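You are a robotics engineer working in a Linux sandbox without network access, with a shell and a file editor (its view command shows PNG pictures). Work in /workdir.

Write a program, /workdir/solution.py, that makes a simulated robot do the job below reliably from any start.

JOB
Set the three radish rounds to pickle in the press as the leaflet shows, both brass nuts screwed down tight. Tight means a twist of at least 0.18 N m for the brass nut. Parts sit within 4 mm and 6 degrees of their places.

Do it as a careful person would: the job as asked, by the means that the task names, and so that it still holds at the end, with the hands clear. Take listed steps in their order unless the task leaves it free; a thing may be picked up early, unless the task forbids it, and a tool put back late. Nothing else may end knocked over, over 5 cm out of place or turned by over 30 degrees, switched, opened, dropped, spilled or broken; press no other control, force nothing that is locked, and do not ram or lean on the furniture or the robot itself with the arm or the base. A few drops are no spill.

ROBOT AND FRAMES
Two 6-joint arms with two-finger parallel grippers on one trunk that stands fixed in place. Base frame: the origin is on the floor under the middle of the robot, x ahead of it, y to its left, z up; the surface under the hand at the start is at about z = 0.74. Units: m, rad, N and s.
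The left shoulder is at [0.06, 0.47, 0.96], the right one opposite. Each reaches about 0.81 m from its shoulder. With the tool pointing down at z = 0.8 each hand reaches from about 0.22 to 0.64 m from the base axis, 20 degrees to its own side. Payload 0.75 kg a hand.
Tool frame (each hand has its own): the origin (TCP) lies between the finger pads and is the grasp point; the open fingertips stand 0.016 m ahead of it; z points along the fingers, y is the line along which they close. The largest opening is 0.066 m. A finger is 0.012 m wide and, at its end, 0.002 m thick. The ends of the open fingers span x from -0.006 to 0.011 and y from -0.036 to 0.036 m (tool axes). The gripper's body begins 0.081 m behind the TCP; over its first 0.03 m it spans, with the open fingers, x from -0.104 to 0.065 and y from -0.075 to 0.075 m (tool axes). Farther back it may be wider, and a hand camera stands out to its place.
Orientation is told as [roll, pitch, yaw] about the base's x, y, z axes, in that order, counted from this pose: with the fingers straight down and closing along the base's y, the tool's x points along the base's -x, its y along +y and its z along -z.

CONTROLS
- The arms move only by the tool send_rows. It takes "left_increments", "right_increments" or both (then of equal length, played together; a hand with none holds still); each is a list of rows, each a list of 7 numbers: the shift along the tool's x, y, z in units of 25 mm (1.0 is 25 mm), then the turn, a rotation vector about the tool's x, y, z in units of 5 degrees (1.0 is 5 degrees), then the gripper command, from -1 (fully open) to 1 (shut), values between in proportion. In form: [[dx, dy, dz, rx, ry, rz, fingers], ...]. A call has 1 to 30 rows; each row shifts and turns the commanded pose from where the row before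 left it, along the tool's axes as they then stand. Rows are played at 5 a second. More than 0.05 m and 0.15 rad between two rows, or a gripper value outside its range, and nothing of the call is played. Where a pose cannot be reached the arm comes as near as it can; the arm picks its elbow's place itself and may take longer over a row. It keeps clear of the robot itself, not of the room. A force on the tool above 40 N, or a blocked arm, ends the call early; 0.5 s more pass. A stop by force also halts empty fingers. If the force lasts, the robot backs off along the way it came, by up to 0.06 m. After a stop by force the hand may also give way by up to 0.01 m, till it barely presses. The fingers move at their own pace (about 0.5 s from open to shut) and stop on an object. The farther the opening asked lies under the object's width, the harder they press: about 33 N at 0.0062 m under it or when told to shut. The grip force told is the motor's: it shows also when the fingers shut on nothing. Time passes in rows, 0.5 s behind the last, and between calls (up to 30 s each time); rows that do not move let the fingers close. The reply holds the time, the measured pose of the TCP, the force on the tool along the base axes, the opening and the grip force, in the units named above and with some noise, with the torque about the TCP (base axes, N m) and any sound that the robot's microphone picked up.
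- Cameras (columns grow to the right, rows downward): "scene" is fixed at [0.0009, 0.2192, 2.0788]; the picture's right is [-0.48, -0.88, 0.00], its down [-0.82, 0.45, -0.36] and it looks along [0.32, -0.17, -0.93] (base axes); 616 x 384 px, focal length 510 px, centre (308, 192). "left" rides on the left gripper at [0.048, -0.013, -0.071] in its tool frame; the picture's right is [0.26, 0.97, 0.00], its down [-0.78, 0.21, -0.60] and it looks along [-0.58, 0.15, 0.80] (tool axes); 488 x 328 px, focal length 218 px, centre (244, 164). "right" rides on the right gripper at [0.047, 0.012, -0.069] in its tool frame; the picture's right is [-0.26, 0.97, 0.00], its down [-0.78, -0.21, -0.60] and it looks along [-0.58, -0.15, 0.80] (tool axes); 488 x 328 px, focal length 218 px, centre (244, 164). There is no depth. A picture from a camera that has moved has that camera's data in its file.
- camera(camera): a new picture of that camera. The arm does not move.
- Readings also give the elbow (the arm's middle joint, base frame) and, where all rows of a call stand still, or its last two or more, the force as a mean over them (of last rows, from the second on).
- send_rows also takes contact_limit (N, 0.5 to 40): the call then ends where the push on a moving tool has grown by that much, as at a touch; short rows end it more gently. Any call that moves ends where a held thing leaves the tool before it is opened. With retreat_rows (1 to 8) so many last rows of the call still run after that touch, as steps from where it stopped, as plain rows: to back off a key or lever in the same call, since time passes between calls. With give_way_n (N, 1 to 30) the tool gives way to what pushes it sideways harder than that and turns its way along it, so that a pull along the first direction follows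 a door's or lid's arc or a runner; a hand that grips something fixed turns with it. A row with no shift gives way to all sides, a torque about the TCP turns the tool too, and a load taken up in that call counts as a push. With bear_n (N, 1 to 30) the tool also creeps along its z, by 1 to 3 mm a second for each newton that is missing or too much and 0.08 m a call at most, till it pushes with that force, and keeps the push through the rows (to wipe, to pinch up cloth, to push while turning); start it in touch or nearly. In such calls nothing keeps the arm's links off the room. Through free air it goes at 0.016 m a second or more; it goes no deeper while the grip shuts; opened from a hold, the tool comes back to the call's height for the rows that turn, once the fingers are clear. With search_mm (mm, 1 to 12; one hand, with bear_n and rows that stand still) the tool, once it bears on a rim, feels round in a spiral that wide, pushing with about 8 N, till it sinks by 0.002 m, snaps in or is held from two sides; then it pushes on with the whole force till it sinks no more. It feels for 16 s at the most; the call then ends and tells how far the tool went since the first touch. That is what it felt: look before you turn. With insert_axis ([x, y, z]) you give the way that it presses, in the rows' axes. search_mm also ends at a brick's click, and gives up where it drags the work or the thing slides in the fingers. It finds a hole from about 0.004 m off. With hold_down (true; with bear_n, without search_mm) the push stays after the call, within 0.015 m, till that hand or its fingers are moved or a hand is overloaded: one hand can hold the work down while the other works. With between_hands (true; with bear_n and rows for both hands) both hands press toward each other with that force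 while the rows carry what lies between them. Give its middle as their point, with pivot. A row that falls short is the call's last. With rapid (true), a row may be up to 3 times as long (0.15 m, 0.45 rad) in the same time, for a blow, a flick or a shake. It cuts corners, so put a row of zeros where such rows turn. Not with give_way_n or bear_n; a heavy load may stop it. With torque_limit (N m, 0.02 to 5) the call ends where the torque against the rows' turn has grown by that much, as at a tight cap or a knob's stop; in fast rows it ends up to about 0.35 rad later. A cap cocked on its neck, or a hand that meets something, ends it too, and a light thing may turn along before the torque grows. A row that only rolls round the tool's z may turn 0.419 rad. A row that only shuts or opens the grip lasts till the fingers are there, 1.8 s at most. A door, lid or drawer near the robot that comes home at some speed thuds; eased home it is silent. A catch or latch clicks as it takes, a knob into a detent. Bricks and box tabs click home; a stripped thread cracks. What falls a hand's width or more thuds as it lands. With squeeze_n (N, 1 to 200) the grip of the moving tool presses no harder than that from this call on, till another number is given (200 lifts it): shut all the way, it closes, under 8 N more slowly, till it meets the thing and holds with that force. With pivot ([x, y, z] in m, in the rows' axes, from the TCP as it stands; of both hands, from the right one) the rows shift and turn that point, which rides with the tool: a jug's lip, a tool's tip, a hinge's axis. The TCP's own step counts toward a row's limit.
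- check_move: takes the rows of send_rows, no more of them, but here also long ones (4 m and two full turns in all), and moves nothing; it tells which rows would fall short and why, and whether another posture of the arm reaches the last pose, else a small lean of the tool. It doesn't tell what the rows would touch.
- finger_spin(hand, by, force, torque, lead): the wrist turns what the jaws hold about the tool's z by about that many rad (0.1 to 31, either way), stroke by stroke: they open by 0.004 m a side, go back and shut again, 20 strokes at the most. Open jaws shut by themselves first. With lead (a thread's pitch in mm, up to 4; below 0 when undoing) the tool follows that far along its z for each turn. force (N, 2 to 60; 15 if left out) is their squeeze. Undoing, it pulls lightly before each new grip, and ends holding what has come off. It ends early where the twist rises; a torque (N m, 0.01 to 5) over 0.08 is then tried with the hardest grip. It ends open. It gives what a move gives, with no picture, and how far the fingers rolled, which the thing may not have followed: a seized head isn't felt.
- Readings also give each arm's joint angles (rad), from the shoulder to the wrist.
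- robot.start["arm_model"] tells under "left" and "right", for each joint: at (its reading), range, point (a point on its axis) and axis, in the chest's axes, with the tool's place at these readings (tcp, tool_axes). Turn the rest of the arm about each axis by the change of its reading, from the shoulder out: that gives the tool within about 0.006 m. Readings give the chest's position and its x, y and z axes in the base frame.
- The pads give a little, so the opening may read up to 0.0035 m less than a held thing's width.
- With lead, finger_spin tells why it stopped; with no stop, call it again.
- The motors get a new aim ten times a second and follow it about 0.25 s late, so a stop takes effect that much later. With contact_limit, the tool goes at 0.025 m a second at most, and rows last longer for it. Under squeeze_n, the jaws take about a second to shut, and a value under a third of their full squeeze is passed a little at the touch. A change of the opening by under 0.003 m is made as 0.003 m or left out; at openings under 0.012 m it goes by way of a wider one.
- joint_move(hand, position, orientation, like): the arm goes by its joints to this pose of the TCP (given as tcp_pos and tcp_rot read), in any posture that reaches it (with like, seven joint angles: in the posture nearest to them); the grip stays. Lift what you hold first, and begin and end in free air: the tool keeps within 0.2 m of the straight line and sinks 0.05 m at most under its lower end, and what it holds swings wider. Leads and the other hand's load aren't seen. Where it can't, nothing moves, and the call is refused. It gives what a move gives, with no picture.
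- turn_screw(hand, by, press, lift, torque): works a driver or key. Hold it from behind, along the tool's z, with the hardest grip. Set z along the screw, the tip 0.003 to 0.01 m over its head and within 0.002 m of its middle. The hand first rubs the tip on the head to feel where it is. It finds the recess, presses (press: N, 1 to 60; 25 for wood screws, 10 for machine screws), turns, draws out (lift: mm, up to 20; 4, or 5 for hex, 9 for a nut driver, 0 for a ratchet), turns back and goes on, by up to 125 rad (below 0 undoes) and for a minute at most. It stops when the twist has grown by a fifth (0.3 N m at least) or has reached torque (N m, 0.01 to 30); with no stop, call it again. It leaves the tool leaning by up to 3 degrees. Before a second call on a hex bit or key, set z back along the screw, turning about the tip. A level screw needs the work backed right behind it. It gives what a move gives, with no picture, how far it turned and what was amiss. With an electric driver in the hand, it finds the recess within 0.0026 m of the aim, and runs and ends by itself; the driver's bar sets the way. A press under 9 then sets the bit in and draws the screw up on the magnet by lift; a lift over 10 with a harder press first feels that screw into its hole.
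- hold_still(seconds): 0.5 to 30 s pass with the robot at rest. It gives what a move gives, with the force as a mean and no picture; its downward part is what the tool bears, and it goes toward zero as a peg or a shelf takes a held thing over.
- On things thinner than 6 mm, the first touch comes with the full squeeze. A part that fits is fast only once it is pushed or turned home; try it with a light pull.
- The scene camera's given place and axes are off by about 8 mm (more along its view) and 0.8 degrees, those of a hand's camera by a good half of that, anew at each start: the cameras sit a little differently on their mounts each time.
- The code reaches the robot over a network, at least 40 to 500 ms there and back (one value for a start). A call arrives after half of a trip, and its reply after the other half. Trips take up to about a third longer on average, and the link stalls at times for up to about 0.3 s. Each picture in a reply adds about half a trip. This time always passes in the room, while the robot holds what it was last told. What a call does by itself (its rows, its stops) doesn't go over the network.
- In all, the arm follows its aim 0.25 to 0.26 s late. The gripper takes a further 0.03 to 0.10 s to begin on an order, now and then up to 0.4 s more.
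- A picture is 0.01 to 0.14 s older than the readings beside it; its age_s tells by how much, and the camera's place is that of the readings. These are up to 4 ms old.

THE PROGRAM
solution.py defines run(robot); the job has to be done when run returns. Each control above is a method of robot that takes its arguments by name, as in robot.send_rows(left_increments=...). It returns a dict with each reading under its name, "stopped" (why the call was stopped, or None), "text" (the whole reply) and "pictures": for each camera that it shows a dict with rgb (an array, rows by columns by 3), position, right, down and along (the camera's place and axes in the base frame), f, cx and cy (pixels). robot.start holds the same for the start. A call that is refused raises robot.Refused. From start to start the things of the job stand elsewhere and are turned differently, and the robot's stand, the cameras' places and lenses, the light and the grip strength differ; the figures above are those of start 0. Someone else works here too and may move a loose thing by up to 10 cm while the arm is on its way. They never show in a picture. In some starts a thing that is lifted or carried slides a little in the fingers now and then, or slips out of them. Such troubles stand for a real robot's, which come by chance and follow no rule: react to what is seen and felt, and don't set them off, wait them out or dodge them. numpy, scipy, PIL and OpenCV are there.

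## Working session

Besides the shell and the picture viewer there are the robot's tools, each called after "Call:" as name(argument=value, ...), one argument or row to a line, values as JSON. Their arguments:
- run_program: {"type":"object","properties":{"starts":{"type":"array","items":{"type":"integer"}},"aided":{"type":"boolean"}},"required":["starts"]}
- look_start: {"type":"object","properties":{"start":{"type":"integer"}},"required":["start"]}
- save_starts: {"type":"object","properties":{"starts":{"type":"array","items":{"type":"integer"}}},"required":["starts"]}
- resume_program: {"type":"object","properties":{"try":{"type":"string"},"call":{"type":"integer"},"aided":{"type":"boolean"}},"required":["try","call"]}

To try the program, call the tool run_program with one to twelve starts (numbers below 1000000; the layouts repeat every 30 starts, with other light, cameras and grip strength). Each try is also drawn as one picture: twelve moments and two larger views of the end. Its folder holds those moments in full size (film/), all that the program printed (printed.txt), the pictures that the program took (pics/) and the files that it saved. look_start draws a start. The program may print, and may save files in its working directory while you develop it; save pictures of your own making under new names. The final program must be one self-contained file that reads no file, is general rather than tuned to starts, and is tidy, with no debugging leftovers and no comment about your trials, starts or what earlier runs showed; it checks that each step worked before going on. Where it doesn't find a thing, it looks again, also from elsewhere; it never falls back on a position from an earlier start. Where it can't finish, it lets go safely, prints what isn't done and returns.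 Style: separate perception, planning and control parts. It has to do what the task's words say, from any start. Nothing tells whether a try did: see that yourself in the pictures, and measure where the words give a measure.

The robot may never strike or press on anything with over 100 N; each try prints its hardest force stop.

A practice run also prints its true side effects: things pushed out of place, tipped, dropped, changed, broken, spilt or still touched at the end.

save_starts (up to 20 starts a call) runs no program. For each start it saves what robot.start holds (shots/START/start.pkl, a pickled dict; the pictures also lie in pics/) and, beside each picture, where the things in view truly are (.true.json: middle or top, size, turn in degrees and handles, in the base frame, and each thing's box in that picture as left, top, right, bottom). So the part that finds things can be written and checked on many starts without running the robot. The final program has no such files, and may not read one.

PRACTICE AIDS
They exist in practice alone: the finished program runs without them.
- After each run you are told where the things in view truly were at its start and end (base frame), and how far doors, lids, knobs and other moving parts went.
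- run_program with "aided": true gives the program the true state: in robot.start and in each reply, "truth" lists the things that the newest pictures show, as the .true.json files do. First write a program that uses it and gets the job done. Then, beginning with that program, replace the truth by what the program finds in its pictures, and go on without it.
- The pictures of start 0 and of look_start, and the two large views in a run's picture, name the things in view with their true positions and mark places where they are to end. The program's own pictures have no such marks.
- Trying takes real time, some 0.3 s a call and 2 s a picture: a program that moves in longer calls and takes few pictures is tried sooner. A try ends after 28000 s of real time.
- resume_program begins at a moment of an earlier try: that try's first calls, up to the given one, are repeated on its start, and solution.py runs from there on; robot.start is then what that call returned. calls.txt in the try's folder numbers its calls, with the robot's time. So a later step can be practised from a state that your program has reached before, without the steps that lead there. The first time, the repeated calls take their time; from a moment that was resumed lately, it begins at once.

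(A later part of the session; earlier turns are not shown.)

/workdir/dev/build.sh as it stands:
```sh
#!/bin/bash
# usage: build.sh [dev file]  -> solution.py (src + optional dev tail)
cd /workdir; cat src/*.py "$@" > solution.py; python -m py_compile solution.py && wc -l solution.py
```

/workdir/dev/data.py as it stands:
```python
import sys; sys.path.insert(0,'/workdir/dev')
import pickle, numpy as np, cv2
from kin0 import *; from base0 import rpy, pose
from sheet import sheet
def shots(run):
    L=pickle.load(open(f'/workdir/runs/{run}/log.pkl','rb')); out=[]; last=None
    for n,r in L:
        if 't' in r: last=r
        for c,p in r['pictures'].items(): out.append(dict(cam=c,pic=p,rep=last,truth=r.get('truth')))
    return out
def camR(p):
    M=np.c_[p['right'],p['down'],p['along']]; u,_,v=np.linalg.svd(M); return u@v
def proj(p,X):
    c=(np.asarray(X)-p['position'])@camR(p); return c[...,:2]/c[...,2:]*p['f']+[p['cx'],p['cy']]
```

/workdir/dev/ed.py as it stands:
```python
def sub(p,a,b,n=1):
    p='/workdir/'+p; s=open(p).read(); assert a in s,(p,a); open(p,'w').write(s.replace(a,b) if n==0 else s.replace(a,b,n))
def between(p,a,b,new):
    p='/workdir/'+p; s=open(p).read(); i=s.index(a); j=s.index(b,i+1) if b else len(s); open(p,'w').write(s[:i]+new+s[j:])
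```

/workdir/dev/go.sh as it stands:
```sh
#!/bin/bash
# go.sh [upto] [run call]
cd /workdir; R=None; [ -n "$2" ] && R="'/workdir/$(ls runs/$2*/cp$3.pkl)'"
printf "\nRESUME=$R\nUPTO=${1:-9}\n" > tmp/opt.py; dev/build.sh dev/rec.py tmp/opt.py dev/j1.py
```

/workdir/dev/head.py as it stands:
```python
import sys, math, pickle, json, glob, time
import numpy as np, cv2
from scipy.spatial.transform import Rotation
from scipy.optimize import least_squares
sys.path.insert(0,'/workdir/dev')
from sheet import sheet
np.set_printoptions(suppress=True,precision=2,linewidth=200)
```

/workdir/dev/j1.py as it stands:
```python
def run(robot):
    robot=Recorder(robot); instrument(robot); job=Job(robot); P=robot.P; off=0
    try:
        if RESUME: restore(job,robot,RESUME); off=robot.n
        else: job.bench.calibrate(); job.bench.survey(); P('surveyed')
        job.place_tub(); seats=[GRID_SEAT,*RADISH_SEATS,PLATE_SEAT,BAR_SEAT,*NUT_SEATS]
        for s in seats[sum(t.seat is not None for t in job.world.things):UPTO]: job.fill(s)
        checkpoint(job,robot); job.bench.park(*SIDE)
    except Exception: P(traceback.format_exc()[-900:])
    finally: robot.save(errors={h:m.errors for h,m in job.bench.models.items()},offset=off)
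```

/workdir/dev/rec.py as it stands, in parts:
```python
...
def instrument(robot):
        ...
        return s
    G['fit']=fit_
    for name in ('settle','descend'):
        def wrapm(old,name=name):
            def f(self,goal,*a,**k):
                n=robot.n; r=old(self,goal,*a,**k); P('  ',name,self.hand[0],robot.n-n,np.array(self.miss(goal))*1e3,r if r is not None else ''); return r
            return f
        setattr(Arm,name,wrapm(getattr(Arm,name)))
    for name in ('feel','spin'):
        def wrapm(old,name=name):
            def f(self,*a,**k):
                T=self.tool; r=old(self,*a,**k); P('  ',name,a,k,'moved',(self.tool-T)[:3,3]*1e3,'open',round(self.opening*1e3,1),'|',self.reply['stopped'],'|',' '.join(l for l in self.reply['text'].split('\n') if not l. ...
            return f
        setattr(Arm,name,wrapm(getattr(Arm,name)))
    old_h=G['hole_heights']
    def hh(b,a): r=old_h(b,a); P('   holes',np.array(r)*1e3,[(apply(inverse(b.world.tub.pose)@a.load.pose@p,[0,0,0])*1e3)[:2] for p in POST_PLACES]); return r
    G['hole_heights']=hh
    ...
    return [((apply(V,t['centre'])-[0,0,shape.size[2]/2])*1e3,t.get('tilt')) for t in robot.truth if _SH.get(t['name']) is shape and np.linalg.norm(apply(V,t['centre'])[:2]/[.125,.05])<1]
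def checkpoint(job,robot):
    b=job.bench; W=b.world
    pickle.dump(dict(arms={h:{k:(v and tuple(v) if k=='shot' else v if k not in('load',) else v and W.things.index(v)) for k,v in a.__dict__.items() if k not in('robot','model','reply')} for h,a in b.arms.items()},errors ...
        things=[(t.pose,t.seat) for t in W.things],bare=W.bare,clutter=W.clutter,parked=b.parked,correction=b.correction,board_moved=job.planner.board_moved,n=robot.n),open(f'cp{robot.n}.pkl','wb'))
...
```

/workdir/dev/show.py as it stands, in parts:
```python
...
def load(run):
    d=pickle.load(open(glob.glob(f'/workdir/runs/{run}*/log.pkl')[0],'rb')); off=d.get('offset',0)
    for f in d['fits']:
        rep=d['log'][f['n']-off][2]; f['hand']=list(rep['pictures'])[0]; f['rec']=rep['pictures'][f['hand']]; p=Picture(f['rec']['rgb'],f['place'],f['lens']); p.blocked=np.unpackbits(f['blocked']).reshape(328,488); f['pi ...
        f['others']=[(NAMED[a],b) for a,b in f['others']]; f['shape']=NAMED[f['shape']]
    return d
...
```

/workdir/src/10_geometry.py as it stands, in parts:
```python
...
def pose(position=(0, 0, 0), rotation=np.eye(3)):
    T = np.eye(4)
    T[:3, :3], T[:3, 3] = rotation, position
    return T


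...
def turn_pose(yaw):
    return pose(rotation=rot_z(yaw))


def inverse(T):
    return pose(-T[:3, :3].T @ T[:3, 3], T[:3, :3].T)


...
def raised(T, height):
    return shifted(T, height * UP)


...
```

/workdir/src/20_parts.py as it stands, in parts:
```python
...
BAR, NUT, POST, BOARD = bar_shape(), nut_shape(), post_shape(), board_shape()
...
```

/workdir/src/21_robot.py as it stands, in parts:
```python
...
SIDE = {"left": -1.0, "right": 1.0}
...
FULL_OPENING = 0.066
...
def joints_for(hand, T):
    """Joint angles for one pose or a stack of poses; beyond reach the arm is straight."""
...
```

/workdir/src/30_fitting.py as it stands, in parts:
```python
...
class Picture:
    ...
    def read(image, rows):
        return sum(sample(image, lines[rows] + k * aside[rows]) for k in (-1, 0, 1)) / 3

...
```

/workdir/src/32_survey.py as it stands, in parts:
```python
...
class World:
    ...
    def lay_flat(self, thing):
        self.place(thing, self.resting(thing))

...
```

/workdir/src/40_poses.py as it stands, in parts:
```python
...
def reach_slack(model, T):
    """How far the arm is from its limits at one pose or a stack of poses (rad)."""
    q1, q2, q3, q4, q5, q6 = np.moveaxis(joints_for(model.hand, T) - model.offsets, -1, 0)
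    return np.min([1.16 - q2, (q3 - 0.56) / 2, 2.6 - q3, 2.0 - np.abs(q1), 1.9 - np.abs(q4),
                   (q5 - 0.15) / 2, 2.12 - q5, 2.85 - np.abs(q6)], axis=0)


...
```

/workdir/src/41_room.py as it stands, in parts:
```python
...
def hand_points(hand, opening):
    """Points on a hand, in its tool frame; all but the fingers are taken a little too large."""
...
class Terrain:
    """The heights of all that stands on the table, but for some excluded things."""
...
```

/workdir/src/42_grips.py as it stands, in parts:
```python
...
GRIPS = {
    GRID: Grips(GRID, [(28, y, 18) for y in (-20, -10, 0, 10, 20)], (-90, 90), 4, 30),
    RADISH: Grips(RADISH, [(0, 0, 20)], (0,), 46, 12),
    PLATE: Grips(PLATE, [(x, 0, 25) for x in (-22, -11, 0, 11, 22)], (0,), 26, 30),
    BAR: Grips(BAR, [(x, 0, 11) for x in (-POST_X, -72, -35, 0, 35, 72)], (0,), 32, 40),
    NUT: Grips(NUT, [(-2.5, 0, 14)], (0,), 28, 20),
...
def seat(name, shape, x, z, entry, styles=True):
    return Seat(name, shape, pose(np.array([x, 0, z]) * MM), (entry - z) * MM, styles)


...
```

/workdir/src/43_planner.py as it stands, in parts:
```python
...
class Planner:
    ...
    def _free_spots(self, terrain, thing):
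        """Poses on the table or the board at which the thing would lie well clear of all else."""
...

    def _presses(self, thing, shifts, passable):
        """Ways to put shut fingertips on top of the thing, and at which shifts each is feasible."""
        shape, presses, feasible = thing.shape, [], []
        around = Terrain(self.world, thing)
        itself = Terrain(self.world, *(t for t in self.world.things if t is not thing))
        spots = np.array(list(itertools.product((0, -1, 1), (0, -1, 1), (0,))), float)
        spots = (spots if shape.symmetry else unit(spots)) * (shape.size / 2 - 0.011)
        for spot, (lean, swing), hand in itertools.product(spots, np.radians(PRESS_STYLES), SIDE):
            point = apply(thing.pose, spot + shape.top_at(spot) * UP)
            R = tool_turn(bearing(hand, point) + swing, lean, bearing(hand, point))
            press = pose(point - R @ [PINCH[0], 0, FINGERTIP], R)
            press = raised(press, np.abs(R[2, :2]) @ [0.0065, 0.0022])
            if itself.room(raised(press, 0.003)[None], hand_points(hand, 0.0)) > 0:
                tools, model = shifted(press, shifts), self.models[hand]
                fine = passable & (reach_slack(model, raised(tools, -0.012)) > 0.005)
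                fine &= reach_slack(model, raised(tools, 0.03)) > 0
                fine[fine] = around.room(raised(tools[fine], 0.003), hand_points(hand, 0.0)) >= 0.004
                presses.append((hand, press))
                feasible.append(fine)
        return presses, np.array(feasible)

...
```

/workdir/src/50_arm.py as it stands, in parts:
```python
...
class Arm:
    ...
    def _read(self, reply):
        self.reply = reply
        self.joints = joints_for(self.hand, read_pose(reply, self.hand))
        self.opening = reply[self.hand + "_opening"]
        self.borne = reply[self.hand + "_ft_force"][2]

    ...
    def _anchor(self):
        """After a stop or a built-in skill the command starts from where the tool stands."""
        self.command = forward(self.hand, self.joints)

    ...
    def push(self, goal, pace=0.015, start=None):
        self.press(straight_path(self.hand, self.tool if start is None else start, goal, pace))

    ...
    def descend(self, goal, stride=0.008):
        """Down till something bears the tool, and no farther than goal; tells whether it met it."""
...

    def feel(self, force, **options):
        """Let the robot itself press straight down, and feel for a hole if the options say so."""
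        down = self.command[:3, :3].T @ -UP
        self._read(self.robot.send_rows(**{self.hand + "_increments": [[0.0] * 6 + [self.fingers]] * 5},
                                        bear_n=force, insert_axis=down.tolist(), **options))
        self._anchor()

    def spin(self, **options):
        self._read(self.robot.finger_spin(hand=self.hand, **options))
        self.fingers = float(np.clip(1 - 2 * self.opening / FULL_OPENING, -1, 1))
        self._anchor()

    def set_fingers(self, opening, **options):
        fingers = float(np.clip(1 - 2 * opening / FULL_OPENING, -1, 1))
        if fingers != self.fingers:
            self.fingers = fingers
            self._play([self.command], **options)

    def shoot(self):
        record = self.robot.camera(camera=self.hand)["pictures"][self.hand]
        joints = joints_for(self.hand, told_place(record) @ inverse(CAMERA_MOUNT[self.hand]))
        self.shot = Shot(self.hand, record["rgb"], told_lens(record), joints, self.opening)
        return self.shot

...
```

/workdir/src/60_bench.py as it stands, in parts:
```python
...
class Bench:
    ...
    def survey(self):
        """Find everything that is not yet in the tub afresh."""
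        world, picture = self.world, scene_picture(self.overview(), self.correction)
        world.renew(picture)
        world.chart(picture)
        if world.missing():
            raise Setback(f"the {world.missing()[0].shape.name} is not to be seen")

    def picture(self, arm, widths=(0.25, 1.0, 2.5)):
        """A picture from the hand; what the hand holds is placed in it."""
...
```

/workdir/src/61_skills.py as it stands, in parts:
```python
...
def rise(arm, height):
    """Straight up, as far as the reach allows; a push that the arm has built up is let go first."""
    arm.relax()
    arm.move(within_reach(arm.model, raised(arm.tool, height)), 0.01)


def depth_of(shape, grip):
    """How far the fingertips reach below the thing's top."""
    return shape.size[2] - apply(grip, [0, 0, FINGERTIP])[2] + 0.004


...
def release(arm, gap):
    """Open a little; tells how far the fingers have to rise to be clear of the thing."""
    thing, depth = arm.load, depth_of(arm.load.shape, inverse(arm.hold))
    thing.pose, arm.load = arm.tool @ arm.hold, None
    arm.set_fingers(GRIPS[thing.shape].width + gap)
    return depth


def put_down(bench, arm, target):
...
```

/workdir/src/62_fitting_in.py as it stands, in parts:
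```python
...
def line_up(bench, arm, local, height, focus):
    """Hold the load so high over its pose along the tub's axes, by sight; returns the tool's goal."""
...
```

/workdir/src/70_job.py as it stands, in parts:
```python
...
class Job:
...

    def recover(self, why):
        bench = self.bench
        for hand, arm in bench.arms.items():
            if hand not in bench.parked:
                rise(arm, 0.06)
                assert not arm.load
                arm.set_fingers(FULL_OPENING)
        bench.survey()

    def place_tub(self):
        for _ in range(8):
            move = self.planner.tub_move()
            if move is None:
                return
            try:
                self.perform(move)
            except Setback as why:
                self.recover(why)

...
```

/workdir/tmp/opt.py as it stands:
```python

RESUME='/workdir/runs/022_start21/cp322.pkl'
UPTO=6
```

```bash
cd /workdir && cat $(ls -d runs/* | tail -1)/dev.txt
```

```text
[322 0s] CARRY bar right lean 0 merit 3.6 [ 615.5 -317.7] -> [ 585. -295.]
[324 513s]    fit bar 0.88/158 [ 0.  -3.1 -4.3] [-0.1 -0.3  0.3] err [ 6.4  5.8 -4.3] yaw 1.9 tilt 0.4/0
[325 515s]    settle r 0 [ 1.1  0.5 -5.5] 
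[326 515s]    fit bar 0.94/126 [-0.8 -0.9 -0.6] [ 0.  -0.4 -0. ] err [ 5.4  6.5 -4.9] yaw 1.9 tilt 0.7/0
[327 516s]    fingers 48 -> 47.9 0.0
[328 518s]    settle r 1 [ 1.2  0.8 -3.7] 
[331 522s]    descend r 3 [0.9 0.1 0.8] False
[332 522s]    fingers 0 -> 31.2 28.3
[335 525s]    fit bar 0.74/87 [ 1.3 -0.  -0.4] [-0.4  0.3 -0.4] err [ 5.5  4.9 -5. ] yaw 1.6 tilt 0.9/0
[335 525s]    fit bar 0.74/87 [ 1.9 -0.3 -0.5] [-1.7  0.4 -0.4] err [ 5.5  4.3 -5.1] yaw 1.6 tilt 2.1/0
[338 538s]    fit bar 0.95/111 [ 0.7 -0.1 -0.3] [ 0.1  0.1 -0. ] err [ 6.   3.5 -5.6] yaw 1.2 tilt 0.1/1
[343 544s]    descend r 4 [ 2.1 10.6  2.6] True
[344 545s]    fingers 46 -> 46.4 0.0
[348 549s]    fit bar 1.01/136 [-1.1 -0.3 -4.2] [ 0.  -1.   0.2] err [ 6.6  3.  -4.2] yaw 1.4 tilt 1.0/0
[348 549s] CARRY bar right lean 8 merit 4.2 [ 587.5 -293.9] -> the bar on the posts
[350 556s]    fit bar 1.00/218 [-1.8  1.7 -3.9] [ 0.2 -0.3  0.1] err [ 6.4  5.6 -3.9] yaw 1.5 tilt 0.4/0
[351 557s]    settle r 0 [1.7 1.7 0.3] 
[352 557s]    fit bar 0.78/173 [ 0.2 -0.2  0.1] [ 0.2 -0.1  0. ] err [ 6.4  5.3 -3.8] yaw 1.5 tilt 0.5/0
[353 558s]    fingers 48 -> 47.9 0.1
[354 559s]    settle r 1 [ 1.3  0.  -0.1] 
[357 563s]    descend r 3 [ 0.7  0.2 -1.2] False
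[358 564s]    fingers 0 -> 31.5 29.0
[361 567s]    fit bar 0.65/133 [-0.1 -0.2 -0.4] [ 0.3 -0.  -0.2] err [ 7.1  4.6 -4.1] yaw 1.3 tilt 0.3/1
[361 567s]    fit bar 0.65/132 [-0.1 -0.2 -0.4] [ 0.4 -0.  -0.2] err [ 7.1  4.6 -4.1] yaw 1.3 tilt 0.4/1
[364 576s]    fit bar 0.92/186 [-0.3  0.1  0.1] [-0.1  0.2 -0.1] err [ 2.6  3.4 -2. ] yaw 1.7 tilt 0.8/1
[364 576s]    fit tub 0.99/99 [0.8 2.6 0.1] [ 0.2 -0.1  0.2] err [ 1.8  4.1 -0.2] yaw 1.0 tilt 0.3/0
[366 578s]    fit bar 0.93/188 [ 0.1 -0.  -0.1] [-0.2  0.   0. ] err [ 2.3  2.8 -1.9] yaw 1.4 tilt 1.5/1
[366 578s]    fit tub 1.00/69 [-0.4 -0.1  0. ] [-0.1 -0.1 -0.1] err [ 1.8  3.5 -0.2] yaw 0.9 tilt 0.3/0
[367 580s]    settle r 1 [0.4 1.  5.2] 
[368 580s]    fit bar 0.95/191 [-0.4 -0.   0.4] [-0.1  0.1  0. ] err [ 2.   3.5 -2.3] yaw 1.4 tilt 1.3/1
[368 580s]    fit tub 0.99/67 [ 0.1 -0.1 -0. ] [-0.  -0.1 -0. ] err [ 1.9  3.6 -0.2] yaw 0.9 tilt 0.3/0
[368 580s]    settle r 0 [0.7 1.8 6.6] 
[371 583s]    settle r 3 [0.4 0.5 3.8] 
[375 587s]    descend r 4 [ 1.  -1.   1.2] False
[376 587s]    fit bar 0.87/176 [ 0.1 -0.  -0.1] [-0.2 -0.1 -0. ] err [ 1.9  3.2 -2.4] yaw 1.0 tilt 1.7/1
[376 587s]    fit bar 0.91/182 [-1.1  0.   0.9] [0.2 0.4 0.1] err [ 1.9  2.1 -1.3] yaw 1.2 tilt 1.2/1
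[376 587s]    holes [-14.5  -9.1] [array([-108.2,    0.9]), array([108.3,   1.4])]
[376 587s]    descend r 0 [ 0.4 -1.2  0.9] False
[378 589s]    fit bar 0.90/181 [ 0.1 -0.  -0.2] [ 0.   0.1 -0. ] err [ 2.4  3.3 -2.2] yaw 1.8 tilt 0.4/0
[378 589s]    fit bar 0.89/174 [-1.9  0.   1.8] [0.9 0.9 0.2] err [ 2.5  1.4 -0.1] yaw 1.9 tilt 1.1/0
[378 589s]    holes [-14.8 -14.4] [array([-109.4,    0.1]), array([107.2,  -0.5])]
[383 595s]    descend r 5 [ 1.3  9.3 -0.5] True
[384 596s]    fingers 46 -> 45.6 0.0
[389 602s]    fit tub 0.98/187 [ 0.2 -0.3  0.3] [ 0.4 -0.3  0.2] err [ 1.7  3.8 -0.1] yaw 1.1 tilt 0.5/0
[389 602s]    fit bar 0.96/198 [0.1 0.6 0.2] [-1.  0. -0.] err [ 2.5  3.3 -2.1] yaw 1.1 tilt 1.3/0
[389 602s]   SEAT est [ 0.8 -0.7 -1.4] true [(array([ 1.,  0., 90.]), 0)]
```

```bash
cd /workdir && ls runs/024*/ && cat > tmp/e.py <<'E'
exec(open('/workdir/dev/ed.py').read())
between('src/62_fitting_in.py','    arm.descend(goal, stride=0.005)\n    arm.feel','    release(arm, 0.014)\n    thing.seat = local','''    arm.descend(goal, stride=0.005)
    bench.picture(arm)
    for _ in range(5):
        arm.spin(by=13, force=15, torque=0.3, lead=1.25)
        thing.pose = arm.tool @ arm.hold
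        bench.picture(arm)
''')
E
python tmp/e.py; tail -18 src/62*; dev/go.sh 7 024 389
```

```text
calls.txt
cp322.pkl
cp348.pkl
cp389.pkl
dev.txt
film
film.png
log.pkl
pics
printed.txt
solution.py
    else:
        raise Setback("the bar does not go on the second post")
    arm.descend(raised(goal(), -0.012), stride=0.006)
    leave(bench, arm, seat, 0.014)


def screw_on(bench, arm, seat, local):
    thing, tub = arm.load, bench.world.tub
    goal = line_up(bench, arm, local, seat.entry + 0.006, raised(local, seat.entry))
    arm.descend(goal, stride=0.005)
    bench.picture(arm)
    for _ in range(5):
        arm.spin(by=13, force=15, torque=0.3, lead=1.25)
        thing.pose = arm.tool @ arm.hold
        bench.picture(arm)
    release(arm, 0.014)
    thing.seat = local
    rise(arm, 0.05)
2122 solution.py
```

```bash
cd /workdir && cat > tmp/e.py <<'E'
exec(open('/workdir/dev/ed.py').read())
sub('dev/rec.py',"""'chest','t:')))[:500]); return r""","""'chest','t:')))[:500],'| true',true_nuts(robot)); return r""")
sub('dev/rec.py',"""def checkpoint(""","""def true_nuts(robot):
    tub=[t for t in robot.truth or [] if t['name']=='press tub']
    return tub and [((np.array(t['centre'])-[*tub[0]['centre'][:2],.749])*1e3,t['yaw'],t.get('tilt')) for t in robot.truth if t['name']=='brass nut' and t['centre'][2]>.8]
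def checkpoint(""")
E
python tmp/e.py; dev/go.sh 7 024 389
```

```text
2125 solution.py
```

Call:
resume_program(
  try="024_start21",
  call=389,
  aided=true,
)

```text
start 21: the program ran to its end; ended at 625 s after 16 calls; force stops 0; side effects: none; picture: runs/025_start21/film.png
truly, at the start (base frame, m): radish round middle [0.575, 0.103, 0.751], turned -47.0 degrees; radish round middle [0.304, -0.096, 0.751], turned -89.0 degrees; radish round middle [0.517, -0.291, 0.751], turned -85.0 degrees; press tub middle [0.497, -0.08, 0.799], turned -90.0 degrees; drain grid middle [0.396, 0.144, 0.751], turned 4.0 degrees; pressing plate middle [0.623, -0.094, 0.76], turned -93.0 degrees; cross bar middle [0.606, -0.324, 0.748], turned -81.0 degrees; brass nut middle [0.44, -0.313, 0.749], turned -169.0 degrees; brass nut middle [0.394, -0.258, 0.749], turned 1.0 degrees; small cutting board middle [0.372, -0.08, 0.743], turned -90.0 degrees; thumb nut middle [0.437, -0.58, 0.75], turned -90.0 degrees; noodle chute middle [0.497, 0.298, 0.764], turned 180.0 degrees; fan guard middle [0.607, -0.595, 0.774], turned -90.0 degrees; thumb nut middle [0.437, -0.66, 0.75], turned -90.0 degrees; noodle chute middle [0.497, 0.368, 0.764], turned 180.0 degrees; leaflet middle [0.807, -0.137, 0.873], turned -85.0 degrees
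truly, at the end (base frame, m): press tub middle [0.474, -0.014, 0.799], turned -90.0 degrees; drain grid middle [0.473, -0.013, 0.774], turned 90.0 degrees; pressing plate middle [0.477, -0.011, 0.809], turned -90.0 degrees; cross bar middle [0.474, -0.013, 0.838], turned -90.0 degrees; brass nut middle [0.452, -0.295, 0.749], turned -178.0 degrees; brass nut middle [0.394, -0.258, 0.749], turned 1.0 degrees; small cutting board middle [0.372, -0.08, 0.743], turned -90.0 degrees; short post middle [0.367, 0.512, 0.771], turned -90.0 degrees; short post middle [0.412, 0.512, 0.771], turned -90.0 degrees; medium post middle [0.457, 0.512, 0.791], turned -90.0 degrees; thumb nut middle [0.437, -0.58, 0.75], turned -90.0 degrees; leaflet middle [0.807, -0.137, 0.873], turned -85.0 degrees; medium post middle [0.502, 0.512, 0.791], turned -90.0 degrees; tall post middle [0.547, 0.512, 0.811], turned -90.0 degrees; fan guard middle [0.607, -0.595, 0.774], turned -90.0 degrees; post rack middle [0.502, 0.512, 0.751], turned -90.0 degrees
```

```bash
cd /workdir && cat $(ls -d runs/* | tail -1)/dev.txt
```

```text
[389 0s] CARRY nut right lean 0 merit 4.6 [ 449.2 -310. ] -> nut 1 screwed tight
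[391 607s]    fit nut 0.82/51 [-3.8  0.2 -1.7] [ 0.3  1.  -0.4] err [ 5.5  3.2 -1.7] yaw 0.0 tilt 1.1/0
[392 609s]    settle r 0 [ 2.1  1.5 -4. ] 
[393 609s]    fit nut 0.85/52 [-0.5 -0.5 -0.3] [-0.9  1.5  0. ] err [ 5.3  2.8 -2.1] yaw 0.0 tilt 2.6/0
[394 610s]    fingers 44 -> 43.7 0.1
[395 611s]    settle r 1 [ 0.7 -0.1 -4.5] 
[398 615s]    descend r 3 [1.4 0.8 1.5] False
[399 617s]    fingers 0 -> 27.7 16.9
[402 619s]    fit nut 0.85/42 [ 0.6 -0.1 -1. ] [ 0.4  0.1 -0. ] err [ 5.2  2.5 -3.3] yaw 0.0 tilt 2.9/0
[402 619s]    fit nut 0.86/42 [ 0.5  0.  -0.7] [ 0.8 -0.3 -0. ] err [ 5.1  2.6 -3. ] yaw 0.0 tilt 2.5/0
[403 622s] SETBACK the right arm stopped short (stopped in row 6 (right hand): the held thing left the tool; the commanded pose is now the measured one)
[405 625s] ring handling of the above exception, another exception occurred:

Traceback (most recent call last):
  File "solution.py", line 2122, in run
    for s in seats[sum(t.seat is not None for t in job.world.things):UPTO]: job.fill(s)
                                                                            ~~~~~~~~^^^
  File "solution.py", line 2034, in fill
    self.recover(why)
    ~~~~~~~~~~~~^^^^^
  File "solution.py", line 2078, in recover
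    def recover(self,why): P('SETBACK',why); robot.setbacks=getattr(robot,'_r') and robot.__dict__.get('setbacks',0)+1; assert robot.setbacks<=MAX_SETBACKS; old_r(self,why)
                                                                                                                                                             ~~~~~^^^^^^^^^^
  File "solution.py", line 2009, in recover
    assert not arm.load
           ^^^^^^^^^^^^
AssertionError
```

```bash
cd /workdir && cat > tmp/e.py <<'E'
exec(open('/workdir/dev/ed.py').read())
between('src/70_job.py','    def recover(self, why):','    def place_tub(self):','''    def recover(self, why):
        """Free the hands, put down what they still hold, and take stock."""
        bench = self.bench
        for hand, arm in bench.arms.items():
            if hand not in bench.parked:
                back_off(bench, arm)
                if arm.load:
                    put_down(bench, arm, self.planner.rest_for(arm))
        bench.survey()

''')
sub('src/61_skills.py','''def depth_of(''','''def back_off(bench, arm):
    """Up into free air, and find out whether the load is still there."""
    rise(arm, 0.06)
    if arm.load and arm.opening < 0.4 * GRIPS[arm.load.shape].width:
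        lost, arm.load = arm.load, None
        lost.pose = arm.tool @ arm.hold
        bench.world.lay_flat(lost)
    if not arm.load:
        arm.set_fingers(FULL_OPENING)


def depth_of(''')
sub('src/43_planner.py','''    def _presses(self''','''    def rest_for(self, arm):
        """A free spot nearby on which the hand can put down its load, as it now holds it."""
        thing, grips = arm.load, GRIPS[arm.load.shape]
        terrain = Terrain(self.world, thing)
        spots = (np.array(self._free_spots(terrain, thing))[:, None] @ grips.turns).reshape(-1, 4, 4)
        tools = spots @ inverse(arm.hold)
        slack = np.minimum(reach_slack(arm.model, tools), reach_slack(arm.model, raised(tools, 0.05)))
        room = terrain.room(raised(tools, 0.004), hand_points(arm.hand, grips.width + 0.016))
        ways = np.linalg.norm((tools - arm.tool)[:, :3], axis=(1, 2))
        return spots[np.argmax(np.minimum(slack, 0.08) * 20 + 2 * np.sign(room) + 80 * room.clip(0) - 0.3 * ways)]

    def _presses(self''')
E
python tmp/e.py; dev/go.sh 7 024 389
```

```text
2148 solution.py
```

Call:
resume_program(
  try="024_start21",
  call=389,
  aided=true,
)

```text
start 21: the program ran to its end; ended at 726 s after 40 calls; force stops 0; side effects: none; picture: runs/026_start21/film.png
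truly, at the start (base frame, m): radish round middle [0.575, 0.103, 0.751], turned -47.0 degrees; radish round middle [0.304, -0.096, 0.751], turned -89.0 degrees; radish round middle [0.517, -0.291, 0.751], turned -85.0 degrees; press tub middle [0.497, -0.08, 0.799], turned -90.0 degrees; drain grid middle [0.396, 0.144, 0.751], turned 4.0 degrees; pressing plate middle [0.623, -0.094, 0.76], turned -93.0 degrees; cross bar middle [0.606, -0.324, 0.748], turned -81.0 degrees; brass nut middle [0.44, -0.313, 0.749], turned -169.0 degrees; brass nut middle [0.394, -0.258, 0.749], turned 1.0 degrees; small cutting board middle [0.372, -0.08, 0.743], turned -90.0 degrees; thumb nut middle [0.437, -0.58, 0.75], turned -90.0 degrees; noodle chute middle [0.497, 0.298, 0.764], turned 180.0 degrees; fan guard middle [0.607, -0.595, 0.774], turned -90.0 degrees; thumb nut middle [0.437, -0.66, 0.75], turned -90.0 degrees; noodle chute middle [0.497, 0.368, 0.764], turned 180.0 degrees; leaflet middle [0.807, -0.137, 0.873], turned -85.0 degrees
truly, at the end (base frame, m): press tub middle [0.473, -0.014, 0.799], turned -91.0 degrees; drain grid middle [0.472, -0.013, 0.774], turned 89.0 degrees; pressing plate middle [0.476, -0.011, 0.809], turned -91.0 degrees; cross bar middle [0.474, -0.013, 0.838], turned -91.0 degrees; brass nut middle [0.472, -0.122, 0.86], turned 83.0 degrees; brass nut middle [0.394, -0.258, 0.749], turned 1.0 degrees; short post middle [0.367, 0.512, 0.771], turned -90.0 degrees; short post middle [0.412, 0.512, 0.771], turned -90.0 degrees; medium post middle [0.457, 0.512, 0.791], turned -90.0 degrees; thumb nut middle [0.437, -0.58, 0.75], turned -90.0 degrees; thumb nut middle [0.437, -0.66, 0.75], turned -90.0 degrees; medium post middle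 [0.502, 0.512, 0.791], turned -90.0 degrees; tall post middle [0.547, 0.512, 0.811], turned -90.0 degrees; post rack middle [0.502, 0.512, 0.751], turned -90.0 degrees; noodle chute middle [0.497, 0.438, 0.764], turned 180.0 degrees; tall post middle [0.592, 0.512, 0.811], turned -90.0 degrees
```

```bash
cd /workdir && cat $(ls -d runs/* | tail -1)/dev.txt
```

```text
[389 0s] CARRY nut right lean 0 merit 4.6 [ 449.2 -310. ] -> nut 1 screwed tight
[391 607s]    fit nut 0.85/53 [-3.5  0.1 -2.5] [ 0.9  1.7 -0.5] err [ 6.   3.  -2.5] yaw 0.0 tilt 1.9/0
[392 609s]    settle r 0 [ 2.7  1.8 -2.5] 
[393 609s]    fit nut 0.84/52 [-0.8 -0.7  0.4] [-1.5  0.5  0. ] err [ 5.2  2.5 -2.1] yaw 0.0 tilt 2.3/0
[394 610s]    fingers 44 -> 43.7 0.0
[395 611s]    settle r 1 [ 0.4  0.2 -3.4] 
[398 615s]    descend r 3 [1.6 0.2 1. ] False
[399 617s]    fingers 0 -> 27.7 17.4
[402 619s]    fit nut 0.81/40 [-0.5  0.  -0.5] [ 0.6 -0.4 -0. ] err [ 5.6  2.6 -2.7] yaw 0.0 tilt 2.2/0
[402 619s]    fit nut 0.83/41 [-0.4  0.1 -0.6] [ 0.7 -0.4 -0. ] err [ 5.6  2.6 -2.8] yaw 0.0 tilt 2.2/0
[404 625s]    fit nut 0.84/42 [ 0.4 -0.  -0.8] [ 0.1 -0.   0. ] err [ 4.8  2.6 -3.7] yaw 0.0 tilt 0.7/2
[404 625s]    fit nut 0.84/42 [ 0.4 -0.  -1.2] [0.5 0.6 0. ] err [ 4.8  2.7 -4.1] yaw 0.0 tilt 1.0/2
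[404 625s]    fit nut 0.88/44 [ 0.6  0.1 -1.4] [0.9 0.7 0.1] err [ 4.8  2.8 -4.3] yaw 0.0 tilt 1.5/2
[404 625s]    fit tub 0.98/124 [0.4 0.2 0.2] [ 0.4 -0.3 -0.1] err [ 1.4  4.2 -0.2] yaw 1.0 tilt 0.5/0
[406 627s]    fit nut 0.81/41 [-0.1 -0.1 -0.2] [-0.   0.3 -0. ] err [ 4.1  2.3 -3.6] yaw 0.0 tilt 0.1/2
[406 627s]    fit nut 0.85/42 [ 0.1 -0.4 -0.6] [-0.7  0.8  0. ] err [ 4.3  2.5 -4. ] yaw 0.0 tilt 0.7/2
[406 627s]    fit nut 0.85/43 [-0.1 -0.2 -0.5] [-0.3  1.2  0.2] err [ 4.1  2.4 -3.9] yaw 0.0 tilt 0.8/2
[406 627s]    fit tub 0.99/110 [-0.2  0.  -0.2] [-0.1  0.1  0. ] err [ 1.3  4.  -0.4] yaw 1.0 tilt 0.3/0
[408 629s]    settle r 2 [ 0.3 -2.3  0.3] 
[409 629s]    fit nut 0.77/38 [-0.1 -0.   0.2] [-0.1  0.1  0. ] err [ 4.9  1.9 -3.5] yaw 0.0 tilt 0.3/2
[409 629s]    fit nut 0.79/39 [-0.3 -0.3  0.3] [-1.   0.4  0. ] err [ 5.   1.8 -3.4] yaw 0.0 tilt 1.0/2
[409 629s]    fit nut 0.78/39 [-0.2 -0.3  0.1] [-1.   0.6 -0. ] err [ 5.   1.9 -3.7] yaw 0.0 tilt 1.0/2
[409 629s]    fit tub 1.00/101 [ 0.1  0.  -0.1] [-0. -0.  0.] err [ 1.3  4.1 -0.4] yaw 1.1 tilt 0.3/0
[409 629s]    settle r 0 [ 0.4 -2.   0. ] 
[413 634s]    descend r 4 [ 0.9  5.  -0.7] True
[414 634s]    fit nut 0.79/39 [-0.4  0.   0.1] [-0.   1.2  0. ] err [ 4.6  2.5 -3.2] yaw 0.0 tilt 0.9/0
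[414 634s]    fit nut 0.88/44 [-0.9 -0.2 -0.2] [-0.8  3.9  0. ] err [ 4.8  2.4 -3.5] yaw 0.0 tilt 3.6/0
[414 634s]    fit nut 0.90/45 [-1.  -0.4 -0.3] [-1.2  4.3  0. ] err [ 4.9  2.4 -3.6] yaw 0.0 tilt 4.2/0
[415 706s]    spin () {'by': 13, 'force': 15, 'torque': 0.3, 'lead': 1.25} moved [  3.   -2.8 -16.4] open 29.3 | the grip shut on nothing | fingers rolled: 9.774 strokes: 4 stopped: the grip shut on nothing | true [(array([  -1., -108.,  111.]), 86.0, 0)]
[416 706s]    fit nut 0.31/17 [-0.5 -0.4  0. ] [-0.2 -0.1  0. ] err [ 10.3   0.6 -17.8] yaw 0.0 tilt 4.9/0
[416 706s]    fit nut 0.33/18 [-1.9 -0.5  1.7] [-1.  -0.4 -0. ] err [ 11.5   0.1 -16. ] yaw 0.0 tilt 5.3/0
[416 706s]    fit nut 0.81/41 [ 3.5 -2.1 14.8] [0.7 1.1 0.2] err [ 5.7  2.9 -3.3] yaw 0.0 tilt 5.2/0
[417 708s]    spin () {'by': 13, 'force': 15, 'torque': 0.3, 'lead': 1.25} moved [ 0.3 -0.1  0. ] open 28.9 | the jaws are shut, and hold nothing | fingers rolled: 0.0 strokes: 0 stopped: the jaws are shut, and hold nothing | true [(array([  -1., -108.,  111.]), 85.0, 0)]
[418 708s]    fit nut 0.79/40 [0.1 0.1 0.1] [0.  0.1 0. ] err [ 5.8  2.8 -3.1] yaw 0.0 tilt 5.3/0
[418 708s]    fit nut 0.79/40 [ 0.3  0.2 -0. ] [0.4 0.  0.1] err [ 5.6  2.8 -3.3] yaw 0.0 tilt 5.1/0
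[418 708s]    fit nut 0.84/44 [ 0.6  0.5 -0.2] [ 1.4 -0.2  1.6] err [ 5.4  2.8 -3.5] yaw 0.0 tilt 4.5/0
[419 711s]    spin () {'by': 13, 'force': 15, 'torque': 0.3, 'lead': 1.25} moved [0.2 0.  0. ] open 28.9 | the jaws are shut, and hold nothing | fingers rolled: 0.0 strokes: 0 stopped: the jaws are shut, and hold nothing | true [(array([  -1., -108.,  111.]), 84.0, 0)]
[420 711s]    fit nut 0.84/43 [0.1 0.1 0.2] [0.1 0.1 0. ] err [ 5.8  2.9 -2.9] yaw 0.0 tilt 5.4/0
[420 711s]    fit nut 0.85/44 [ 0.5  0.3 -0.2] [ 1.  -0.1  0.1] err [ 5.4  2.9 -3.4] yaw 0.0 tilt 4.8/0
[420 711s]    fit nut 0.82/43 [ 0.6  0.6 -0.3] [ 2.  -0.4  1.3] err [ 5.3  2.8 -3.5] yaw 0.0 tilt 4.3/0
[421 713s]    spin () {'by': 13, 'force': 15, 'torque': 0.3, 'lead': 1.25} moved [-0.   0.1 -0.1] open 28.9 | the jaws are shut, and hold nothing | fingers rolled: 0.0 strokes: 0 stopped: the jaws are shut, and hold nothing | true [(array([  -1., -108.,  111.]), 84.0, 0)]
[422 713s]    fit nut 0.78/40 [ 0.2  0.  -0.1] [0.1 0.  0. ] err [ 5.6  2.9 -3.1] yaw 0.0 tilt 5.4/0
[422 713s]    fit nut 0.82/42 [ 0.5  0.3 -0.4] [ 1.3 -0.   0. ] err [ 5.4  2.9 -3.4] yaw 0.0 tilt 4.9/0
[422 713s]    fit nut 0.85/44 [ 0.5  0.3 -0.5] [ 1.4 -0.1  0.7] err [ 5.3  2.9 -3.5] yaw 0.0 tilt 4.8/0
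[423 715s]    spin () {'by': 13, 'force': 15, 'torque': 0.3, 'lead': 1.25} moved [ 0.  -0.1  0. ] open 28.9 | the jaws are shut, and hold nothing | fingers rolled: 0.0 strokes: 0 stopped: the jaws are shut, and hold nothing | true [(array([  -1., -108.,  111.]), 83.0, 0)]
[424 715s]    fit nut 0.82/42 [-0.   0.1  0. ] [0.2 0.1 0. ] err [ 5.7  2.8 -3.1] yaw 0.0 tilt 5.4/0
[424 715s]    fit nut 0.80/42 [ 0.3  0.2 -0.2] [ 1.  -0.2  0.1] err [ 5.5  2.8 -3.3] yaw 0.0 tilt 4.8/0
[424 715s]    fit nut 0.88/46 [ 0.4  0.5 -0.3] [ 1.7 -0.4  1.1] err [ 5.3  2.8 -3.4] yaw 0.0 tilt 4.5/0
[425 716s]    fingers 42 -> 41.8 0.2
[427 720s]   SEAT est [ 0.  0. -0.] true [(array([-108. ,   -0.9,  111. ]), 0)]
```

```bash
cd /workdir && cat > tmp/d3.py <<'E'
exec(open('/workdir/dev/lib.py').read())
d=pickle.load(open('/workdir/runs/026_start21/log.pkl','rb')); L=d['log']
for n in (414,415): print(L[n-389][2]['text']); 
print([t for t in L[416-389][2]['truth'] if 'nut' in t['name'] or 'bar' in t['name']])
d=pickle.load(open('/workdir/runs/025_start21/log.pkl','rb')); L=d['log']
for n in (403,404,405): print(L[n-389][2]['right_tcp_pos'],L[n-389][2]['right_opening'],np.array(L[n-389][1]['right_increments']).round(2)[:8])
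E
python tmp/d3.py; sed -n 1,87p src/21_robot.py
```

```text
taken
t: 705.7
left_tcp_pos: [0.2721, 0.5931, 1.0464]
left_tcp_rot: [-0.04, -0.021, -0.033]
left_ft_force: [0.0, 0.8, -0.3]
left_mean force: [-0.11, -0.12, 0.03]
left_moment: [-0.01, 0.0, 0.03]
left_opening: 0.0661
left_gripper_force: 0.2
left_joint angles: [-0.562, -0.372, 0.0, 1.993, 0.044, 1.525, -0.599]
left_elbow: [0.015, 0.4407, 1.261]
right_tcp_pos: [0.4774, -0.1304, 0.8631]
right_tcp_rot: [-0.065, -0.087, 2.701]
right_ft_force: [-0.1, -0.8, -1.5]
right_mean force: [0.12, -0.87, -1.55]
right_moment: [-0.11, -0.05, 0.05]
right_opening: 0.0293
right_gripper_force: 13.7
right_joint angles: [0.644, 0.737, 0.0, 1.107, 0.112, 1.285, -2.087]
right_elbow: [0.257, -0.323, 1.1419]
chest position: [0.0003, -0.0001, 0.9602]
chest axes: [[1.0, 0.0, -0.0001], [0.0, 1.0, 0.0], [0.0001, 0.0, 1.0]]
fingers rolled: 9.774
strokes: 4
stopped: the grip shut on nothing
[{'name': 'cross bar', 'centre': [0.474, -0.013, 0.838], 'size': [0.25, 0.032, 0.016], 'yaw': -91.0, 'tilt': 1, 'foot_top_z': [0.83, 0.846]}, {'name': 'brass nut', 'centre': [0.472, -0.122, 0.86], 'size': [0.029, 0.029, 0.018], 'yaw': 86.0, 'tilt': 0, 'foot_top_z': [0.851, 0.869]}, {'name': 'brass nut', 'centre': [0.394, -0.258, 0.749], 'size': [0.029, 0.029, 0.018], 'yaw': 1.0, 'tilt': 0, 'foot_top_z': [0.74, 0.758]}]
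[0.4655, -0.2656, 0.818] 0.0 [[ 0.05  0.28  0.23  0.08  0.24 -0.68  1.  ]
 [-0.18  0.45 -0.25 -0.04  0.01 -0.96  1.  ]
 [-0.19  0.43 -0.26 -0.04  0.01 -0.97  1.  ]
 [-0.21  0.42 -0.27 -0.04  0.01 -0.97  1.  ]
 [-0.22  0.41 -0.27 -0.04  0.01 -0.97  1.  ]
 [-0.23  0.39 -0.28 -0.04  0.   -0.97  1.  ]
 [-0.24  0.38 -0.28 -0.04  0.   -0.98  1.  ]
 [-0.25  0.36 -0.29 -0.04 -0.   -0.98  1.  ]]
[0.4665, -0.2644, 0.8201] 0.0 [[-0.12  0.07 -0.24 -0.04 -0.16 -0.02  1.  ]
 [-0.13  0.07 -0.24 -0.04 -0.16 -0.02  1.  ]]
[0.469, -0.262, 0.8883] 0.0 [[-0.15  0.11 -0.5  -0.09 -0.2  -0.04  1.  ]
 [ 0.02  0.04 -0.4  -0.01  0.   -0.02  1.  ]
 [ 0.02  0.04 -0.4  -0.01  0.   -0.02  1.  ]
 [ 0.02  0.04 -0.4  -0.01  0.    0.02  1.  ]
 [ 0.02  0.04 -0.4  -0.01  0.   -0.02  1.  ]
 [ 0.02  0.04 -0.4  -0.01  0.   -0.02  1.  ]
 [ 0.01  0.02 -0.18 -0.    0.   -0.01  1.  ]
 [ 0.    0.01 -0.06 -0.    0.   -0.    1.  ]]


# ======================================================================================
# Models: the arms, the grippers and their cameras
# ======================================================================================

SIDE = {"left": -1.0, "right": 1.0}
SHOULDER = {hand: np.array([0.06, -0.47 * side, 0.96]) for hand, side in SIDE.items()}
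UPPER_ARM, ELBOW_SET, FOREARM, HAND_LENGTH = 0.3, 0.06, 0.3, 0.2
POINTING_DOWN = np.diag([-1.0, 1.0, -1.0])
FULL_OPENING = 0.066
FINGERTIP = 0.016


def camera_mount(position_mm, right, along):
    right, along = unit(right), unit(along)
    down = unit(np.cross(along, right))
    return pose(np.array(position_mm) * MM, np.c_[np.cross(down, along), down, along])


CAMERA_MOUNT = {
    "left": camera_mount((48.0, -12.8, -71.6), (0.256, 0.967, 0), (-0.577, 0.153, 0.803)),
    "right": camera_mount((48.0, 12.8, -71.6), (-0.256, 0.967, 0), (-0.577, -0.153, 0.803)),
}

# Two convex hulls that cover a finger; y counts outward from its pad.
FINGER_HULLS = [
    np.array([[8, 1.5, 19.4], [-3.2, 1.5, 19.4], [26, 1.5, -55], [26, 23, -55],
              [-16, 1.5, -55], [-16, 23, -55]]) * MM,
    np.array([[-3, 4, -15], [-2, 22, -26], [25, 2, -46], [27, 25, -46], [29, 2, -51],
              [29, 21, -70], [-29, 8, -53], [-30, 26, -66]]) * MM,
]


def forward(hand, q):
    """Pose of the tool at the six joint angles."""
    s = SIDE[hand]
    R = rot_z(s * q[0]) @ rot_y(q[1])
    position = SHOULDER[hand] + R @ [ELBOW_SET, 0.0, UPPER_ARM]
    R = R @ rot_y(q[2])
    position = position + FOREARM * R[:, 2]
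    R = R @ rot_z(s * q[3]) @ rot_y(q[4]) @ rot_z(s * q[5])
    return pose(position + HAND_LENGTH * R[:, 2], R)


def wrist_of(T):
    return T[..., :3, 3] - HAND_LENGTH * T[..., :3, 2]


def joints_for(hand, T):
    """Joint angles for one pose or a stack of poses; beyond reach the arm is straight."""
    x, y, z = np.moveaxis(wrist_of(T) - SHOULDER[hand], -1, 0)
    upper, offset = math.hypot(UPPER_ARM, ELBOW_SET), math.atan2(ELBOW_SET, UPPER_ARM)
    cosine = (x * x + y * y + z * z - upper ** 2 - FOREARM ** 2) / (2 * upper * FOREARM)
    bend = np.arccos(np.clip(cosine, -1, 1))
    q1 = np.arctan2(y, x)
    q2 = (np.arctan2(np.hypot(x, y), z) - offset
          - np.arctan2(FOREARM * np.sin(bend), upper + FOREARM * np.cos(bend)))
    q3 = bend + offset
    c1, s1, c2, s2 = np.cos(q1), np.sin(q1), np.cos(q2 + q3), np.sin(q2 + q3)
    undo = np.array([[c1 * c2, s1 * c2, -s2], [-s1, c1, 0 * c1], [c1 * s2, s1 * s2, c2]])
    M = np.moveaxis(undo, (0, 1), (-2, -1)) @ T[..., :3, :3]
    q4 = np.arctan2(M[..., 1, 2], M[..., 0, 2])
    q5 = np.arccos(np.clip(M[..., 2, 2], -1, 1))
    q6 = np.arctan2(M[..., 2, 1], -M[..., 2, 0])
    s = SIDE[hand]
    return np.stack([s * q1, q2, q3, s * q4, q5, s * q6], axis=-1)


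def read_pose(reply, hand):
    turn = Rotation.from_euler("xyz", reply[hand + "_tcp_rot"]).as_matrix()
    return pose(reply[hand + "_tcp_pos"], turn @ POINTING_DOWN)


def finger_shape(opening):
    """Three edges of each finger that stand against the background, in the tool frame."""
    shape = Shape("fingers", 0)
    run = np.linspace(3, 32, 14)[:, None]
    for side in (-1, 1):
        pad = side * (opening / MM / 2 + 1.57)
        front, back = np.array([7.83, pad - side * 0.75, 19.4]), np.array([-3.18, pad, 19.4])
        for points, way, outward in (
                (front + run * [0.243, side * 0.299, -1], (0.243, side * 0.299, -1), (1, side, 0.3)),
                (back + run * [-0.172, 0, -1], (-0.172, 0, -1), (-1, -side, 0.3)),
                (back + np.linspace(2, 9, 6)[:, None] * [1, 0, 0], (1, 0, 0), (0, -side, 1))):
            shape.line(points, unit(way), -UP, unit(outward), "dark", MARK)
    return shape.finish()
```

```bash
cd /workdir && cat > tmp/e.py <<'E'
exec(open('/workdir/dev/ed.py').read())
between('src/50_arm.py','    def feel(self','    def set_fingers','''    def roll(self, angle, pace=0.4, **options):
        """Turn the hand clockwise about its own axis; tells whether it was stopped."""
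        count = math.ceil(abs(angle) / pace)
        rows = [[0.0] * 5 + [math.degrees(angle / count) / 5, self.fingers]] * count
        self._read(self.robot.send_rows(**{self.hand + "_increments": rows}, **options))
        self.command = self.command @ turn_pose(angle)
        if self.reply["stopped"]:
            self._anchor()
        return bool(self.reply["stopped"])

    @property
    def rolled(self):
        """How far the hand stands clockwise of the middle of its range."""
        return SIDE[self.hand] * self.joints[5]

''')
sub('dev/rec.py',"for name in ('feel','spin'):","for name in ('roll',):")
sub('dev/rec.py',"""'open',round(self.opening*1e3,1),'|',self.reply['stopped'],'|',' '.join(l for l in self.reply['text'].split('\\n') if not l.startswith(('left_','right_','chest','t:')))[:500],""","""'q6',round(self.rolled,2),'lag',round(SIDE[self.hand]*joints_for(self.hand,self.command)[5]-self.rolled,3),'F',self.reply[self.hand+'_ft_force'],'M',self.reply[self.hand+'_moment'][2],'open',round(self.opening*1e3,1),'|',(self.reply['stopped'] or '')[:90],'|',' '.join(l for l in self.reply['text'].split('\\n') if not l.startswith(('left_','right_','chest','t:','stopped')))[:100],""")
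sub('dev/rec.py',"""t['yaw'],t.get('tilt')) for t in robot.truth if t['name']=='brass nut' and t['centre'][2]>.8]""","""t['yaw'],t.get('tilt')) for t in robot.truth if t['name']=='brass nut' and t['centre'][2]>.8]+[tub[0]['yaw']]+[(t['foot_top_z'],t['tilt']) for t in robot.truth if t['name']=='cross bar']""")
E
python tmp/e.py; cat > dev/x1.py <<'E'

def screw_on(bench, arm, seat, local):
    thing, tub = arm.load, bench.world.tub
    goal = line_up(bench, arm, local, seat.entry + 0.006, raised(local, seat.entry))
    arm.descend(goal, stride=0.005)
    arm.push(raised(arm.tool,-0.004))
    arm.shoot()
    arm.roll(-2.5-arm.rolled)
    for k in range(12):
        stopped=arm.roll(2.5-arm.rolled,torque_limit=0.12)
        if stopped: break
        arm.set_fingers(0.038)
        arm.roll(-2.5-arm.rolled)
        arm.shoot()
        arm.set_fingers(0,squeeze_n=12)
    for k in range(3):
        arm.roll(0.15,pace=0.05)
    arm.set_fingers(0.038)
    arm.load=None; thing.seat=local; thing.pose=tub.pose@local
    rise(arm, 0.05)
Job.FITTINGS[NUT]=screw_on
E
dev/go.sh 7 024 389; dev/build.sh dev/rec.py tmp/opt.py dev/x1.py dev/j1.py
```

```text
2151 solution.py
2172 solution.py
```

Call:
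resume_program(
  try="024_start21",
  call=389,
  aided=true,
)

```text
start 21: the program ran to its end; ended at 772 s after 94 calls; force stops 0; side effects: none; picture: runs/027_start21/film.png
truly, at the start (base frame, m): radish round middle [0.575, 0.103, 0.751], turned -47.0 degrees; radish round middle [0.304, -0.096, 0.751], turned -89.0 degrees; radish round middle [0.517, -0.291, 0.751], turned -85.0 degrees; press tub middle [0.497, -0.08, 0.799], turned -90.0 degrees; drain grid middle [0.396, 0.144, 0.751], turned 4.0 degrees; pressing plate middle [0.623, -0.094, 0.76], turned -93.0 degrees; cross bar middle [0.606, -0.324, 0.748], turned -81.0 degrees; brass nut middle [0.44, -0.313, 0.749], turned -169.0 degrees; brass nut middle [0.394, -0.258, 0.749], turned 1.0 degrees; small cutting board middle [0.372, -0.08, 0.743], turned -90.0 degrees; thumb nut middle [0.437, -0.58, 0.75], turned -90.0 degrees; noodle chute middle [0.497, 0.298, 0.764], turned 180.0 degrees; fan guard middle [0.607, -0.595, 0.774], turned -90.0 degrees; thumb nut middle [0.437, -0.66, 0.75], turned -90.0 degrees; noodle chute middle [0.497, 0.368, 0.764], turned 180.0 degrees; leaflet middle [0.807, -0.137, 0.873], turned -85.0 degrees
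truly, at the end (base frame, m): press tub middle [0.469, -0.016, 0.799], turned -92.0 degrees; drain grid middle [0.468, -0.015, 0.774], turned 88.0 degrees; pressing plate middle [0.472, -0.013, 0.809], turned -93.0 degrees; cross bar middle [0.47, -0.015, 0.838], turned -92.0 degrees; brass nut middle [0.657, -0.143, 0.755], turned 17.0 degrees; brass nut middle [0.394, -0.258, 0.749], turned 1.0 degrees; short post middle [0.367, 0.512, 0.771], turned -90.0 degrees; short post middle [0.412, 0.512, 0.771], turned -90.0 degrees; medium post middle [0.457, 0.512, 0.791], turned -90.0 degrees; thumb nut middle [0.437, -0.58, 0.75], turned -90.0 degrees; thumb nut middle [0.437, -0.66, 0.75], turned -90.0 degrees; medium post middle [0.502, 0.512, 0.791], turned -90.0 degrees; tall post middle [0.547, 0.512, 0.811], turned -90.0 degrees; post rack middle [0.502, 0.512, 0.751], turned -90.0 degrees; noodle chute middle [0.497, 0.438, 0.764], turned 180.0 degrees; tall post middle [0.592, 0.512, 0.811], turned -90.0 degrees
```

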